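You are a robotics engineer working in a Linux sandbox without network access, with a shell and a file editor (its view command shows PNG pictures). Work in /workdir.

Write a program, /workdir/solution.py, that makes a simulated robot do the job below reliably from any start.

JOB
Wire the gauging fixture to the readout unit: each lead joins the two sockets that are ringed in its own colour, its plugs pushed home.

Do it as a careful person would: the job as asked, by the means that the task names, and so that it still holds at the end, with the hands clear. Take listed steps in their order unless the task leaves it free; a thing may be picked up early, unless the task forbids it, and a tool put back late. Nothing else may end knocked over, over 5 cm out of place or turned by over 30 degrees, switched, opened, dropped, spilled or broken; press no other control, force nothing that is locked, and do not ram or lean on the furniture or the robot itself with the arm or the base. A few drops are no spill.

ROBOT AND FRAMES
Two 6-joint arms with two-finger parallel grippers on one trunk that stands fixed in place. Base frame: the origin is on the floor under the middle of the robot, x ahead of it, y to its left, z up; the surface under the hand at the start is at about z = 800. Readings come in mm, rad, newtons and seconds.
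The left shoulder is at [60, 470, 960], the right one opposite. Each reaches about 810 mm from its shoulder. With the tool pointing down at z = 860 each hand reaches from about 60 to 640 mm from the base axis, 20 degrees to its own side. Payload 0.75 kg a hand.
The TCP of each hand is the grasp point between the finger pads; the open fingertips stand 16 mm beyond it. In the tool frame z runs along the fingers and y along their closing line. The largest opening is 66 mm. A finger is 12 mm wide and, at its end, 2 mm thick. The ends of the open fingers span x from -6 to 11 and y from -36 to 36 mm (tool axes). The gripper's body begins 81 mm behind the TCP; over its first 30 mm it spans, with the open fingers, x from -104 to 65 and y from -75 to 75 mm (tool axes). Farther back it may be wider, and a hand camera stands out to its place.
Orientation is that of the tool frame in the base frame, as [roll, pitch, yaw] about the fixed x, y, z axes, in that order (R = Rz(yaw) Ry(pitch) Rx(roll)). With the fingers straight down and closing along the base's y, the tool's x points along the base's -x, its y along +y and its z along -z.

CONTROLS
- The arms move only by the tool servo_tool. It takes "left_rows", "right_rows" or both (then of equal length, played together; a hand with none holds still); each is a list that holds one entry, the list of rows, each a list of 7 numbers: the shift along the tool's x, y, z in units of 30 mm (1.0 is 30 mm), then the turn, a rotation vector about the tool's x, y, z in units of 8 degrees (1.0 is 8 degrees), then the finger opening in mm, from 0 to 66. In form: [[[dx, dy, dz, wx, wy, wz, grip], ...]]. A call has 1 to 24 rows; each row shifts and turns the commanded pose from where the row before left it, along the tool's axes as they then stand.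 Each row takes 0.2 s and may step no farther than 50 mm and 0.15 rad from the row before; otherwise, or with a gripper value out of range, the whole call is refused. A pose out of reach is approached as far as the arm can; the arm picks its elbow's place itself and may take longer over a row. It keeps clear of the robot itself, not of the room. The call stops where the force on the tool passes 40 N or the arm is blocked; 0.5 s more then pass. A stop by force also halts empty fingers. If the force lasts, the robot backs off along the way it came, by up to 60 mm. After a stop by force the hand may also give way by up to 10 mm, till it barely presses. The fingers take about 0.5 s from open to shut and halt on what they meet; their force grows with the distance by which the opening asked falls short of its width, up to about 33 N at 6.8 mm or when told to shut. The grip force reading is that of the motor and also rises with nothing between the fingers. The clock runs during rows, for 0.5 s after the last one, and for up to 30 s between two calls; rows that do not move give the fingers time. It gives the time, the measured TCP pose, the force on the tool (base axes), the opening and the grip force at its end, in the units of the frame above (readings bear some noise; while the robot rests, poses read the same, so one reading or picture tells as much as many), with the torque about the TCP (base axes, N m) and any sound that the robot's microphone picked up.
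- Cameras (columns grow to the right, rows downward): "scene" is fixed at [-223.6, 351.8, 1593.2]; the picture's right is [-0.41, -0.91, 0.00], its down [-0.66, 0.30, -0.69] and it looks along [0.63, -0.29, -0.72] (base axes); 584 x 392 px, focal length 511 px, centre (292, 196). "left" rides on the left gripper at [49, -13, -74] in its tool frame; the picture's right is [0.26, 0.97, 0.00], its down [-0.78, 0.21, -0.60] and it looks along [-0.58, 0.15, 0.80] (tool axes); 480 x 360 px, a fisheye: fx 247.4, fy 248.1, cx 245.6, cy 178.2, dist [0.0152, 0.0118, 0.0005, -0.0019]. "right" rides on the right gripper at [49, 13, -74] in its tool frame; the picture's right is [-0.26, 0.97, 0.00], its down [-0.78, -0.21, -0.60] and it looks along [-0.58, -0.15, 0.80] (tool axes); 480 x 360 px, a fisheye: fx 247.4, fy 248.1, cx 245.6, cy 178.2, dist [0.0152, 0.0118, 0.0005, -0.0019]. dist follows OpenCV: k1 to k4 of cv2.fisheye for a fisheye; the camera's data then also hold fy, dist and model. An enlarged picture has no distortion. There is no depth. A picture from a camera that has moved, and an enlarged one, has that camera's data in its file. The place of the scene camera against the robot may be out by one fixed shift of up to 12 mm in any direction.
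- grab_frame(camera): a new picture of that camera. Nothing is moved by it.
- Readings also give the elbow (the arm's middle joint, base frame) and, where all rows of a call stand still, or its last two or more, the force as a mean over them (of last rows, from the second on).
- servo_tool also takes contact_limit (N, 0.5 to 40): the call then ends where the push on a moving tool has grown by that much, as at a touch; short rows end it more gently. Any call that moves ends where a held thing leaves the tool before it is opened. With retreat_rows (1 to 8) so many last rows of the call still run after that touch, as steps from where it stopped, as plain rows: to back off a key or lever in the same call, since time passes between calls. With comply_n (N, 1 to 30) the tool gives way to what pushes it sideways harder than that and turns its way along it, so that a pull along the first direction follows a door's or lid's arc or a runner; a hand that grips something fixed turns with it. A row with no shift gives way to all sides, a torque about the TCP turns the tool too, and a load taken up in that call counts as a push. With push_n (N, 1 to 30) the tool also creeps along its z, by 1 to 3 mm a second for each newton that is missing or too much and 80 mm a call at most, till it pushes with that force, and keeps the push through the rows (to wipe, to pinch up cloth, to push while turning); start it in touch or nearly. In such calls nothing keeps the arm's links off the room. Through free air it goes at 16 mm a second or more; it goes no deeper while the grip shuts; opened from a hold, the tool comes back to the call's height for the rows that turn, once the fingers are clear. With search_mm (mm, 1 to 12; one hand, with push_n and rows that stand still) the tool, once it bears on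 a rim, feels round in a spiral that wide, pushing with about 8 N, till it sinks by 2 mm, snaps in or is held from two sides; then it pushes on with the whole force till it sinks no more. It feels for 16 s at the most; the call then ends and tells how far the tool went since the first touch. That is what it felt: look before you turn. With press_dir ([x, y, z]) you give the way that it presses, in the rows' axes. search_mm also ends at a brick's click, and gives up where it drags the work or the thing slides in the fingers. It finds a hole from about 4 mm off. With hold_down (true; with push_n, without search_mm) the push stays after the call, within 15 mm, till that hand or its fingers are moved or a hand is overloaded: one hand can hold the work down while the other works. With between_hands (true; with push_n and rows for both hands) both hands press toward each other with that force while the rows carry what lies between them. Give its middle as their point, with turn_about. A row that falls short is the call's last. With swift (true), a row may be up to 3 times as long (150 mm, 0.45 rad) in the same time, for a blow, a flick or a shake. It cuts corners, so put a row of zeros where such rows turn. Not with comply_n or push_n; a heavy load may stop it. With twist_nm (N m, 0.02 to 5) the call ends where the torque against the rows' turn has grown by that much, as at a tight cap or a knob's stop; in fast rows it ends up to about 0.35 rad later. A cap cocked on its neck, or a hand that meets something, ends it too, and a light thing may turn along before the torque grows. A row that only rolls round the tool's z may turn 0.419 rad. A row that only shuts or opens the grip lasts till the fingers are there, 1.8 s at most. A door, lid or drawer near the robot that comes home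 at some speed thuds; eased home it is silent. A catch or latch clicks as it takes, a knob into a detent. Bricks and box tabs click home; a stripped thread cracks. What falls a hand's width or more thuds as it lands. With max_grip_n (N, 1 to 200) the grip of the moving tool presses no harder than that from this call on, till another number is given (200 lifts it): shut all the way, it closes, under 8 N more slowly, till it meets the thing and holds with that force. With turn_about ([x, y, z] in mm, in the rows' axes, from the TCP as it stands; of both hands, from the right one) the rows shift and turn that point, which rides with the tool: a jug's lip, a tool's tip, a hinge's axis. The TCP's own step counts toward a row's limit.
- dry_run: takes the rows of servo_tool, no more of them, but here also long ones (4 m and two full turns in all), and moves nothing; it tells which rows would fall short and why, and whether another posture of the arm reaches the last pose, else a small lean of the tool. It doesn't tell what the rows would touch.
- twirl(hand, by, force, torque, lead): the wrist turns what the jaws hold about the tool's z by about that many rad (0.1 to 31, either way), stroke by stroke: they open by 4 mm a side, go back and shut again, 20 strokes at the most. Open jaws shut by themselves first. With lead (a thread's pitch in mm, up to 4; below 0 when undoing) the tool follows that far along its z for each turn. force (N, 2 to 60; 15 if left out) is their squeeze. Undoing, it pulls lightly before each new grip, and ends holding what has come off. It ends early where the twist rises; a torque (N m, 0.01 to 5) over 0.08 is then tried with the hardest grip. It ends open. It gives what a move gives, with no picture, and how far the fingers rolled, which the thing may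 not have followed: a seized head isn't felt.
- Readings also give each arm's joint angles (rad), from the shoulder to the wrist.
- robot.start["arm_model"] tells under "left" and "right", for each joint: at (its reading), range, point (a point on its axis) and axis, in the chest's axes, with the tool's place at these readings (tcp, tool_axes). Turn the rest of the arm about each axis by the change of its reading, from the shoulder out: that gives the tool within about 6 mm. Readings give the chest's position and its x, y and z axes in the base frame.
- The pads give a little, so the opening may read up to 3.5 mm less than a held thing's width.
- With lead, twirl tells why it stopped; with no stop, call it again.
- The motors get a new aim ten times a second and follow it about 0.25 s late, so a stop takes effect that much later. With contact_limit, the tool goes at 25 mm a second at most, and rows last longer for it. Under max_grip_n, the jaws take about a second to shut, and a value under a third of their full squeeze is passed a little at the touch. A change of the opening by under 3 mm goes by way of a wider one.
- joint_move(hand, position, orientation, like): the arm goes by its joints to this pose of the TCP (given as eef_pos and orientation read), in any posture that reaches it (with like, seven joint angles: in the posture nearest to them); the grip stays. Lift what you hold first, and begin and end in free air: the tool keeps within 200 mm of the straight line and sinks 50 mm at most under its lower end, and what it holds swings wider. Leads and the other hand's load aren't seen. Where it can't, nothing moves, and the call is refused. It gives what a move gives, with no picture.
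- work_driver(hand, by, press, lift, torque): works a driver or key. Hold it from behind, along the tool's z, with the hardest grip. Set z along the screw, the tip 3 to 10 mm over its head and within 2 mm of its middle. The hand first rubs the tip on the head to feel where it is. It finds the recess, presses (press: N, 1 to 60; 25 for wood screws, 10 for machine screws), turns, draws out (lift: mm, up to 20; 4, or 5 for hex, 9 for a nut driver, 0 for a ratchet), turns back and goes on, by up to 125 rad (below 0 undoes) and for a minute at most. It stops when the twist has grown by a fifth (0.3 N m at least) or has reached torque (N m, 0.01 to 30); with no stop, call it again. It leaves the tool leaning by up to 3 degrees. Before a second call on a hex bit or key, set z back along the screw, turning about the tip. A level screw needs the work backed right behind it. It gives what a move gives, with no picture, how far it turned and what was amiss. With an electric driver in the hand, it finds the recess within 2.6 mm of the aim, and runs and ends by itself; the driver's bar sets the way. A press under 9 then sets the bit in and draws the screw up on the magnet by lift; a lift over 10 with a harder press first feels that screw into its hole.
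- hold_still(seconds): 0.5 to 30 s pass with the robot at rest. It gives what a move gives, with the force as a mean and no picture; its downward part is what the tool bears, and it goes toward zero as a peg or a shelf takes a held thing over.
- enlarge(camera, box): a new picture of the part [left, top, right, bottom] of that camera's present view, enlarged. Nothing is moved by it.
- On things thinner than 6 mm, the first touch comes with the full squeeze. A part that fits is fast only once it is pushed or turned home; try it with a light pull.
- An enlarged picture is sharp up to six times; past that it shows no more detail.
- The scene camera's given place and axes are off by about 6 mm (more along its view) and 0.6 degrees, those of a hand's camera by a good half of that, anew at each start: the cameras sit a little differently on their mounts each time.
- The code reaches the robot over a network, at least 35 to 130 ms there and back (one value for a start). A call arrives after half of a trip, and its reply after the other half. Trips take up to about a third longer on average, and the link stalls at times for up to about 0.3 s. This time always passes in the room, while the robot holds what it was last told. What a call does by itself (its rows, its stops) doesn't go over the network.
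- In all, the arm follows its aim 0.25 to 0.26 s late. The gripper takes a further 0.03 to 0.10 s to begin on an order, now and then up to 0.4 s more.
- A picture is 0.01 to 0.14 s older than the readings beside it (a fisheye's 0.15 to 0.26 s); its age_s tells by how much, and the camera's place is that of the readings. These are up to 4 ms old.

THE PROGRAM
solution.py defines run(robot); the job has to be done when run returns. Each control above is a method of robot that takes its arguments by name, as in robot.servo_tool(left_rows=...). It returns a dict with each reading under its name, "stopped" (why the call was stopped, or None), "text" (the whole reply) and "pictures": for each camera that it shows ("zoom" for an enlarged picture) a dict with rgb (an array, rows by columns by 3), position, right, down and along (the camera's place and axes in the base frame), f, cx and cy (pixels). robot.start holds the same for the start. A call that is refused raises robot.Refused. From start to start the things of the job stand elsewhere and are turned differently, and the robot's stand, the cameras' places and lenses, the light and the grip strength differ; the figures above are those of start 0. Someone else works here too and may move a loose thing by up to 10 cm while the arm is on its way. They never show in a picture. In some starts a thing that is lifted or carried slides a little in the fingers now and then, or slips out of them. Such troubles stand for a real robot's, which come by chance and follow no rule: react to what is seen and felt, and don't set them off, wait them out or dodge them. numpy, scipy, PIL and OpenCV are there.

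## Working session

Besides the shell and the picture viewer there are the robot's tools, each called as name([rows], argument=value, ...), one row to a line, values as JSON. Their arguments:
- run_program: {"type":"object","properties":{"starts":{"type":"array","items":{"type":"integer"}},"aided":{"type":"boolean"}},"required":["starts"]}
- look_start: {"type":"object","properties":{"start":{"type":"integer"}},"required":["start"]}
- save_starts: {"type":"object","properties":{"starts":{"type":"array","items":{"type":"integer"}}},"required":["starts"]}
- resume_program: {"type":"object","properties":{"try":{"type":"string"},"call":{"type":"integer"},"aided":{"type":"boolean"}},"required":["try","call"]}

Start 0 reads:
t: 0.0
left_eef_pos: [350.2, 229.0, 1037.3]
left_orientation: [3.128, -0.014, 3.138]
left_force: [-0.1, -0.4, 0.4]
left_ft_torque: [0.02, -0.01, 0.04]
left_width: 66.0
left_grasp_force: 0.0
left_joint angles: [0.695, 0.075, 0.0, 1.555, 0.0, 1.532, 0.689]
left_elbow: [122.9, 418.0, 1255.0]
right_eef_pos: [286.7, -20.0, 1034.8]
right_orientation: [-3.12, -0.013, -3.135]
right_force: [-0.1, 0.5, 0.1]
right_ft_torque: [0.04, -0.01, 0.02]
right_width: 66.0
right_grasp_force: 0.1
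right_joint angles: [1.103, 0.581, 0.0, 0.801, 0.002, 1.784, 1.096]
right_elbow: [156.0, -279.0, 1178.0]
chest position: [0.1, 0.0, 960.1]
chest axes: [[1.0, 0.0, 0.0], [0.0, 1.0, 0.0], [0.0, 0.0, 1.0]]
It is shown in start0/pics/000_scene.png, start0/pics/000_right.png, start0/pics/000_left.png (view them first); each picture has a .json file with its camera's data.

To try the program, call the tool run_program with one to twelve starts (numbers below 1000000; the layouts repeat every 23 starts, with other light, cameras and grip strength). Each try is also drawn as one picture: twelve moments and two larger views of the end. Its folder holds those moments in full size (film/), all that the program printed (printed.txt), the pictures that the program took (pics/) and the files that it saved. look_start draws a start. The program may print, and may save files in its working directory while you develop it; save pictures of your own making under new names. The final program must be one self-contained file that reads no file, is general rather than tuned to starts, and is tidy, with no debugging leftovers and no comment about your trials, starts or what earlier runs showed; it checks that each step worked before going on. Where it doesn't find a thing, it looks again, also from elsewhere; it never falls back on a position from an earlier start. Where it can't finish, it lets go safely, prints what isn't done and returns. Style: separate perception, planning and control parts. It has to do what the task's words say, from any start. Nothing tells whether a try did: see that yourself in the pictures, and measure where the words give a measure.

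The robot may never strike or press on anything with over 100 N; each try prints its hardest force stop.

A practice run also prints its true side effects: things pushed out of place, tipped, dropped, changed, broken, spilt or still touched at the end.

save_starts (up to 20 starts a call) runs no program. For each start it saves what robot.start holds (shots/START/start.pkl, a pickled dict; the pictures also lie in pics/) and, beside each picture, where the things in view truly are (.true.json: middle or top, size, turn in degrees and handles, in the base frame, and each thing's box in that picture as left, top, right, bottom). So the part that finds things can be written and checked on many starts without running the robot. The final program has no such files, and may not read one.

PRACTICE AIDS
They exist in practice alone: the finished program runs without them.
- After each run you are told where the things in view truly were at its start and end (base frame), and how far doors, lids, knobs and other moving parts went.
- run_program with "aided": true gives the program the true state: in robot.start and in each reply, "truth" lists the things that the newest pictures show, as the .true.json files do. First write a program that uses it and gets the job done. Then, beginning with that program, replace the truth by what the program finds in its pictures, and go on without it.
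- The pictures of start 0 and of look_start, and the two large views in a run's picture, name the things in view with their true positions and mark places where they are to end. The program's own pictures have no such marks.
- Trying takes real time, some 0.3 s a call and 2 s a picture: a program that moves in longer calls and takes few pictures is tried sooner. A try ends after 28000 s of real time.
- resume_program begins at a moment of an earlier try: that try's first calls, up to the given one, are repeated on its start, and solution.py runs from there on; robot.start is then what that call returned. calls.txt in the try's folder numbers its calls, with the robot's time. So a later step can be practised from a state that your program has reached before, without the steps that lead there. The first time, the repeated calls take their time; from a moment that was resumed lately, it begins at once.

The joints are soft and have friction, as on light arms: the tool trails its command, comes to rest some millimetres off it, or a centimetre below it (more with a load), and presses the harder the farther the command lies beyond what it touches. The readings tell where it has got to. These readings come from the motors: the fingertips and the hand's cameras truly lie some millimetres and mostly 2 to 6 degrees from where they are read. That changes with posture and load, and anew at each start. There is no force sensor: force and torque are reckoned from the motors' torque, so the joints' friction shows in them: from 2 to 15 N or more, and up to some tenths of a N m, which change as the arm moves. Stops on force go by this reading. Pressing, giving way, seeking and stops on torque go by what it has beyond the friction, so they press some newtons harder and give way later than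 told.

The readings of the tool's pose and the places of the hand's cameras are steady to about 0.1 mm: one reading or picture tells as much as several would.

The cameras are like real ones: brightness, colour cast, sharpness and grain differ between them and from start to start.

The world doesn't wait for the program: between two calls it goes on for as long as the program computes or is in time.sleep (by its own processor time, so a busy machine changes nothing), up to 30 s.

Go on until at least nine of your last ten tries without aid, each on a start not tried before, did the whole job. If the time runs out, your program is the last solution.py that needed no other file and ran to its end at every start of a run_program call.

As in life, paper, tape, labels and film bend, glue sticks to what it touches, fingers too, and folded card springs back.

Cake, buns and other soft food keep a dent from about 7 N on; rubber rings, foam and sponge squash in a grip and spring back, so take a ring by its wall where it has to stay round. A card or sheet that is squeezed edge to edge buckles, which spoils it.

```bash
cd /workdir; ls -laR . | head -50; cat start0/pics/*.json; nproc; free -g; python3 -c "import sys, cv2, scipy, numpy; print(sys.version, cv2.__version__, scipy.__version__, numpy.__version__)"
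```

```text
.:
total 16
drwxr-xr-x  4 agent agent 4096 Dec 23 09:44 .
drwxr-xr-x 22 root  root  4096 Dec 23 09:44 ..
drwxr-xr-x  2 agent agent 4096 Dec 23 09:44 pics
drwxr-xr-x  3 agent agent 4096 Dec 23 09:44 start0

./pics:
total 8
drwxr-xr-x 2 agent agent 4096 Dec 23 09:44 .
drwxr-xr-x 4 agent agent 4096 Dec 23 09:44 ..

./start0:
total 12
drwxr-xr-x 3 agent agent 4096 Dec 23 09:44 .
drwxr-xr-x 4 agent agent 4096 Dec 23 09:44 ..
drwxr-xr-x 2 agent agent 4096 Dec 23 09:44 pics

./start0/pics:
total 940
drwxr-xr-x 2 agent agent   4096 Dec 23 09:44 .
drwxr-xr-x 3 agent agent   4096 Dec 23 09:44 ..
-rw-r--r-- 1 agent agent    271 Jan  1  1970 000_left.json
-rw-r--r-- 1 agent agent 280587 Jan  1  1970 000_left.png
-rw-r--r-- 1 agent agent    273 Jan  1  1970 000_right.json
-rw-r--r-- 1 agent agent 266710 Jan  1  1970 000_right.png
-rw-r--r-- 1 agent agent    194 Jan  1  1970 000_scene.json
-rw-r--r-- 1 agent agent 386940 Jan  1  1970 000_scene.png
{"position": [303.8, 215.2, 1112.2], "right": [-0.2538, 0.9671, 0.0161], "down": [0.7845, 0.1961, 0.5884], "along": [0.5658, 0.162, -0.8085], "f": 247.4, "cx": 245.6, "cy": 178.2, "fy": 248.1, "dist": [0.0152, 0.0118, 0.0005, -0.0019], "model": "fisheye", "age_s": 0.157}{"position": [239.7, -5.5, 1108.9], "right": [0.2481, 0.9684, -0.0238], "down": [0.7842, -0.1864, 0.5918], "along": [0.5687, -0.1655, -0.8057], "f": 247.4, "cx": 245.6, "cy": 178.2, "fy": 248.1, "dist": [0.0152, 0.0118, 0.0005, -0.0019], "model": "fisheye", "age_s": 0.162}{"position": [-223.6, 351.8, 1593.2], "right": [-0.4124, -0.911, 0.0], "down": [-0.655, 0.2965, -0.695], "along": [0.6332, -0.2866, -0.719], "f": 511.3, "cx": 292.0, "cy": 196.0, "age_s": 0.055}2
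               total        used        free      shared  buff/cache   available
Mem:               3           0           3           0           0           3
Swap:              0           0           0
3.13.15 (main, Aug  5 2026, 12:25:43) [GCC 15.3.0] 4.12.0 1.16.1 2.3.5
```

View /workdir/start0/pics/000_scene.png

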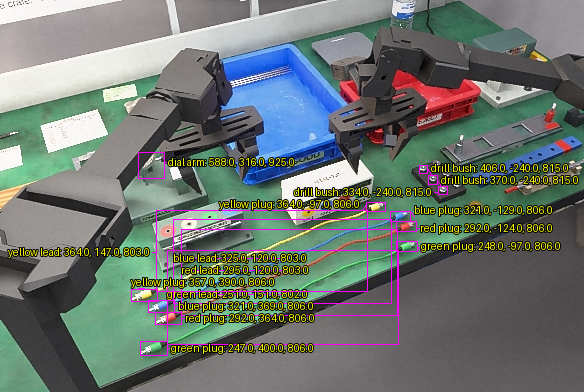

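View /workdir/start0/pics/000_right.png

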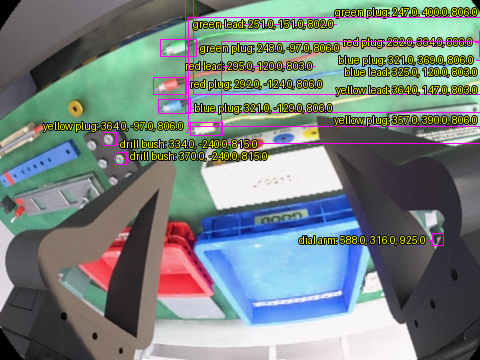

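View /workdir/start0/pics/000_left.png

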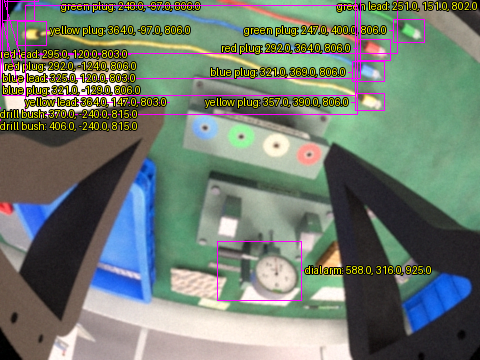

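save_starts(starts=[0,1,2,3,4,5,6,7,8,9,10,11])

```text
shots/0: start.pkl, pics/000_scene.true.json, pics/000_right.true.json, pics/000_left.true.json
shots/1: start.pkl, pics/000_scene.true.json, pics/000_right.true.json, pics/000_left.true.json
shots/2: start.pkl, pics/000_scene.true.json, pics/000_right.true.json, pics/000_left.true.json
shots/3: start.pkl, pics/000_scene.true.json, pics/000_right.true.json, pics/000_left.true.json
shots/4: start.pkl, pics/000_scene.true.json, pics/000_right.true.json, pics/000_left.true.json
shots/5: start.pkl, pics/000_scene.true.json, pics/000_right.true.json, pics/000_left.true.json
shots/6: start.pkl, pics/000_scene.true.json, pics/000_right.true.json, pics/000_left.true.json
shots/7: start.pkl, pics/000_scene.true.json, pics/000_right.true.json, pics/000_left.true.json
shots/8: start.pkl, pics/000_scene.true.json, pics/000_right.true.json, pics/000_left.true.json
shots/9: start.pkl, pics/000_scene.true.json, pics/000_right.true.json, pics/000_left.true.json
shots/10: start.pkl, pics/000_scene.true.json, pics/000_right.true.json, pics/000_left.true.json
shots/11: start.pkl, pics/000_scene.true.json, pics/000_right.true.json, pics/000_left.true.json
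```

look_start(start=1)

```text
t: 0.0
left_eef_pos: [261.7, 124.3, 1075.1]
left_orientation: [3.124, -0.011, 3.138]
left_force: [0.0, 0.8, 0.2]
left_ft_torque: [0.06, -0.02, 0.04]
left_width: 66.0
left_grasp_force: 0.0
left_joint angles: [1.042, 0.157, 0.0, 1.321, 0.0, 1.684, 1.038]
left_elbow: [112.9, 378.9, 1247.0]
right_eef_pos: [277.4, -79.5, 1080.1]
right_orientation: [-3.12, -0.012, -3.134]
right_force: [0.5, -0.2, 0.4]
right_ft_torque: [0.01, 0.02, 0.02]
right_width: 66.0
right_grasp_force: 0.0
right_joint angles: [1.063, 0.344, 0.0, 1.033, 0.0, 1.787, 1.056]
right_elbow: [136.9, -333.1, 1222.2]
chest position: [0.0, 0.2, 960.0]
chest axes: [[1.0, -0.0002, 0.0], [0.0002, 1.0, 0.0], [0.0, 0.0, 1.0]]
pictures: runs/002_start1/pics/000_scene.png, runs/002_start1/pics/000_right.png, runs/002_start1/pics/000_left.png
```

```bash
cd /workdir; ls shots/0 shots/0/pics; cat shots/0/pics/000_scene.true.json; echo; python3 -c "
import pickle
s=pickle.load(open('shots/0/start.pkl','rb'))
for k,v in s.items():
    if k=='pictures':
        for c,p in v.items(): print(c,{a:(b if a!='rgb' else b.shape) for a,b in p.items()})
    else: print(repr(k),v)
"
```

```text
shots/0:
pics
start.pkl

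shots/0/pics:
000_left.json
000_left.png
000_left.true.json
000_right.json
000_right.png
000_right.true.json
000_scene.json
000_scene.png
000_scene.true.json
{"time_s": 0.0, "things": [{"name": "green lead", "centre": [251.0, 151.0, 802.0], "corners": [[248.0, -77.0, 806.0], [247.0, 379.0, 806.0], [247.0, 379.0, 806.0], [248.0, -77.0, 806.0]], "top_z": 806.0, "box": [167, 250, 398, 344]}, {"name": "green plug", "centre": [247.0, 400.0, 806.0], "size": [13.0, 13.0, 46.0], "yaw": 0.0, "tilt": 90, "foot_top_z": [799.0, 814.0], "box": [140, 341, 167, 355]}, {"name": "green plug", "centre": [248.0, -97.0, 806.0], "size": [13.0, 13.0, 46.0], "yaw": -180.0, "tilt": 90, "foot_top_z": [799.0, 814.0], "box": [396, 241, 417, 251]}, {"name": "red lead", "centre": [295.0, 120.0, 803.0], "corners": [[292.0, -103.0, 806.0], [292.0, 343.0, 806.0], [292.0, 343.0, 806.0], [292.0, -103.0, 806.0]], "top_z": 806.0, "box": [181, 229, 397, 315]}, {"name": "red plug", "centre": [292.0, 364.0, 806.0], "size": [13.0, 13.0, 46.0], "yaw": 0.0, "tilt": 90, "foot_top_z": [799.0, 814.0], "box": [155, 312, 181, 324]}, {"name": "red plug", "centre": [292.0, -124.0, 806.0], "size": [13.0, 13.0, 46.0], "yaw": 180.0, "tilt": 90, "foot_top_z": [799.0, 814.0], "box": [396, 221, 416, 231]}, {"name": "blue lead", "centre": [325.0, 120.0, 803.0], "corners": [[321.0, -108.0, 806.0], [321.0, 348.0, 806.0], [321.0, 348.0, 806.0], [321.0, -108.0, 806.0]], "top_z": 806.0, "box": [173, 219, 391, 303]}, {"name": "blue plug", "centre": [321.0, 369.0, 806.0], "size": [13.0, 13.0, 46.0], "yaw": 0.0, "tilt": 90, "foot_top_z": [799.0, 814.0], "box": [148, 300, 174, 312]}, {"name": "blue plug", "centre": [321.0, -129.0, 806.0], "size": [13.0, 13.0, 46.0], "yaw": 180.0, "tilt": 90, "foot_top_z": [799.0, 814.0], "box": [390,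 211, 410, 221]}, {"name": "yellow lead", "centre": [364.0, 147.0, 803.0], "corners": [[363.0, -76.0, 806.0], [357.0, 370.0, 806.0], [357.0, 370.0, 806.0], [363.0, -76.0, 806.0]], "top_z": 806.0, "box": [156, 210, 367, 291]}, {"name": "yellow plug", "centre": [357.0, 390.0, 806.0], "size": [13.0, 13.0, 46.0], "yaw": 1.0, "tilt": 90, "foot_top_z": [799.0, 814.0], "box": [131, 289, 157, 301]}, {"name": "yellow plug", "centre": [364.0, -97.0, 806.0], "size": [13.0, 13.0, 46.0], "yaw": -179.0, "tilt": 90, "foot_top_z": [799.0, 814.0], "box": [366, 202, 385, 211]}, {"name": "dial arm", "centre": [588.0, 316.0, 925.0], "handles": [[593.0, 262.0, 900.0]], "moves": "turns", "axis": [0.0, 1.0, 0.0], "pivot": [660.0, 320.0, 900.0], "now": -0.0, "shut_open": [0.0, 100.0], "box": [138, 152, 164, 178]}, {"name": "drill bush", "centre": [334.0, -240.0, 815.0], "size": [16.0, 16.0, 20.0], "yaw": -90.0, "tilt": 0, "foot_top_z": [805.0, 825.0], "box": [438, 186, 447, 194]}, {"name": "drill bush", "centre": [370.0, -240.0, 815.0], "size": [16.0, 16.0, 20.0], "yaw": -90.0, "tilt": 0, "foot_top_z": [805.0, 825.0], "box": [428, 175, 437, 184]}, {"name": "drill bush", "centre": [406.0, -240.0, 815.0], "size": [16.0, 16.0, 20.0], "yaw": -90.0, "tilt": 0, "foot_top_z": [805.0, 825.0], "box": [419, 165, 427, 173]}]}
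'stopped' None
'text' t: 0.0
left_eef_pos: [350.2, 229.0, 1037.3]
left_orientation: [3.128, -0.014, 3.138]
left_force: [-0.1, -0.4, 0.4]
left_ft_torque: [0.02, -0.01, 0.04]
left_width: 66.0
left_grasp_force: 0.0
left_joint angles: [0.695, 0.075, 0.0, 1.555, 0.0, 1.532, 0.689]
left_elbow: [122.9, 418.0, 1255.0]
right_eef_pos: [286.7, -20.0, 1034.8]
right_orientation: [-3.12, -0.013, -3.135]
right_force: [-0.1, 0.5, 0.1]
right_ft_torque: [0.04, -0.01, 0.02]
right_width: 66.0
right_grasp_force: 0.1
right_joint angles: [1.103, 0.581, 0.0, 0.801, 0.002, 1.784, 1.096]
right_elbow: [156.0, -279.0, 1178.0]
chest position: [0.1, 0.0, 960.1]
chest axes: [[1.0, 0.0, 0.0], [0.0, 1.0, 0.0], [0.0, 0.0, 1.0]]
't' 0.0
'left_eef_pos' [350.2, 229.0, 1037.3]
'left_orientation' [3.128, -0.014, 3.138]
'left_force' [-0.1, -0.4, 0.4]
'left_ft_torque' [0.02, -0.01, 0.04]
'left_width' 66.0
'left_grasp_force' 0.0
'left_joint angles' [0.695, 0.075, 0.0, 1.555, 0.0, 1.532, 0.689]
'left_elbow' [122.9, 418.0, 1255.0]
'right_eef_pos' [286.7, -20.0, 1034.8]
'right_orientation' [-3.12, -0.013, -3.135]
'right_force' [-0.1, 0.5, 0.1]
'right_ft_torque' [0.04, -0.01, 0.02]
'right_width' 66.0
'right_grasp_force' 0.1
'right_joint angles' [1.103, 0.581, 0.0, 0.801, 0.002, 1.784, 1.096]
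'right_elbow' [156.0, -279.0, 1178.0]
'chest position' [0.1, 0.0, 960.1]
'chest axes' [[1.0, 0.0, 0.0], [0.0, 1.0, 0.0], [0.0, 0.0, 1.0]]
scene {'position': array([-223.6,  351.8, 1593.2]), 'right': array([-0.4124, -0.911 ,  0.    ]), 'down': array([-0.655 ,  0.2965, -0.695 ]), 'along': array([ 0.6332, -0.2866, -0.719 ]), 'f': 511.3, 'cx': 292.0, 'cy': 196.0, 'age_s': 0.055, 'rgb': (392, 584, 3)}
right {'position': array([ 239.7,   -5.5, 1108.9]), 'right': array([ 0.2481,  0.9684, -0.0238]), 'down': array([ 0.7842, -0.1864,  0.5918]), 'along': array([ 0.5687, -0.1655, -0.8057]), 'f': 247.4, 'cx': 245.6, 'cy': 178.2, 'fy': 248.1, 'dist': array([ 0.0152,  0.0118,  0.0005, -0.0019]), 'model': 'fisheye', 'age_s': 0.162, 'rgb': (360, 480, 3)}
left {'position': array([ 303.8,  215.2, 1112.2]), 'right': array([-0.2538,  0.9671,  0.0161]), 'down': array([0.7845, 0.1961, 0.5884]), 'along': array([ 0.5658,  0.162 , -0.8085]), 'f': 247.4, 'cx': 245.6, 'cy': 178.2, 'fy': 248.1, 'dist': array([ 0.0152,  0.0118,  0.0005, -0.0019]), 'model': 'fisheye', 'age_s': 0.157, 'rgb': (360, 480, 3)}
'arm_model' {'left': {'at': [0.69429, 0.07435, 0.0, 1.55509, -0.0007, 1.53188, 0.69028], 'range': [[-3.05433, 3.05433], [-1.81514, 1.22173], [0.0, 0.0], [0.03491, 3.10669], [-3.05433, 3.05433], [-1.8326, 2.19911], [-3.05433, 3.05433]], 'point': [[60.0, 470.0, -48.1], [60.0, 470.0, 0.0], [60.0, 470.0, 0.0], [122.8, 417.7, 294.7], [276.2, 290.0, 283.0], [352.9, 226.1, 277.2], [351.4, 227.5, 172.4]], 'axis': [[0.0, 0.0, -1.0], [0.6398, 0.7685, 0.0], [0.0, 0.0, 0.0], [0.6398, 0.7685, 0.0], [-0.7672, 0.6387, 0.0586], [0.6399, 0.7685, 0.0007], [0.0147, -0.0131, 0.9998]], 'slides': [False, False, False, False, False, False, False], 'tcp': [350.1, 228.8, 77.5], 'tool_axes': [[-0.9999, 0.0032, 0.014], [0.0034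, 0.9999, 0.0131], [-0.0139, 0.0131, -0.9998]]}, 'right': {'at': [1.10392, 0.5805, 0.0, 0.8018, 0.0014, 1.78408, 1.09624], 'range': [[-3.05433, 3.05433], [-1.81514, 1.22173], [0.0, 0.0], [0.03491, 3.10669], [-3.05433, 3.05433], [-1.8326, 2.19911], [-3.05433, 3.05433]], 'point': [[60.0, -470.0, -48.0], [60.0, -470.0, 0.0], [60.0, -470.0, 0.0], [156.5, -278.6, 218.2], [244.9, -103.2, 255.7], [289.1, -15.5, 274.4], [287.8, -17.7, 169.7]], 'axis': [[0.0, 0.0, 1.0], [-0.893, 0.4501, 0.0], [0.0, 0.0, 0.0], [-0.893, 0.4501, 0.0], [0.4421, 0.8771, 0.1874], [-0.8931, 0.4499, 0.0014], [-0.0124, -0.0215, -0.9997]], 'slides': [False, False, False, False, False, False, False], 'tcp': [286.7, -19.8, 74.8], 'tool_axes': [[-0.9999, -0.0071, 0.0117], [-0.0073, 0.9997, -0.0214], [-0.0116, -0.0215, -0.9997]]}}
```

save_starts(starts=[12,13,14,15,16,17,18,19,20,21,22])

```text
shots/12: start.pkl, pics/000_scene.true.json, pics/000_right.true.json, pics/000_left.true.json
shots/13: start.pkl, pics/000_scene.true.json, pics/000_right.true.json, pics/000_left.true.json
shots/14: start.pkl, pics/000_scene.true.json, pics/000_right.true.json, pics/000_left.true.json
shots/15: start.pkl, pics/000_scene.true.json, pics/000_right.true.json, pics/000_left.true.json
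shots/16: start.pkl, pics/000_scene.true.json, pics/000_right.true.json, pics/000_left.true.json
shots/17: start.pkl, pics/000_scene.true.json, pics/000_right.true.json, pics/000_left.true.json
shots/18: start.pkl, pics/000_scene.true.json, pics/000_right.true.json, pics/000_left.true.json
shots/19: start.pkl, pics/000_scene.true.json, pics/000_right.true.json, pics/000_left.true.json
shots/20: start.pkl, pics/000_scene.true.json, pics/000_right.true.json, pics/000_left.true.json
shots/21: start.pkl, pics/000_scene.true.json, pics/000_right.true.json, pics/000_left.true.json
shots/22: start.pkl, pics/000_scene.true.json, pics/000_right.true.json, pics/000_left.true.json
```

```bash
cd /workdir; mkdir -p dev view; cat > dev/mont.py <<'E'
import pickle, numpy as np, cv2, sys
def load(i): return pickle.load(open(f'/workdir/shots/{i}/start.pkl','rb'))
if __name__=='__main__':
    for g in range(4):
        ims=[]
        for i in range(g*6,min(23,g*6+6)):
            im=load(i)['pictures']['scene']['rgb'][:,:,::-1].copy()
            cv2.putText(im,str(i),(5,25),0,1,(0,0,255),2)
            ims.append(cv2.resize(im,None,fx=1.3,fy=1.3,interpolation=cv2.INTER_CUBIC))
        while len(ims)<6: ims.append(ims[0]*0)
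        cv2.imwrite(f'view/m{g}.png',np.vstack([np.hstack(ims[k:k+2]) for k in (0,2,4)]))
E
python3 dev/mont.py
```

```text
(no output)
```

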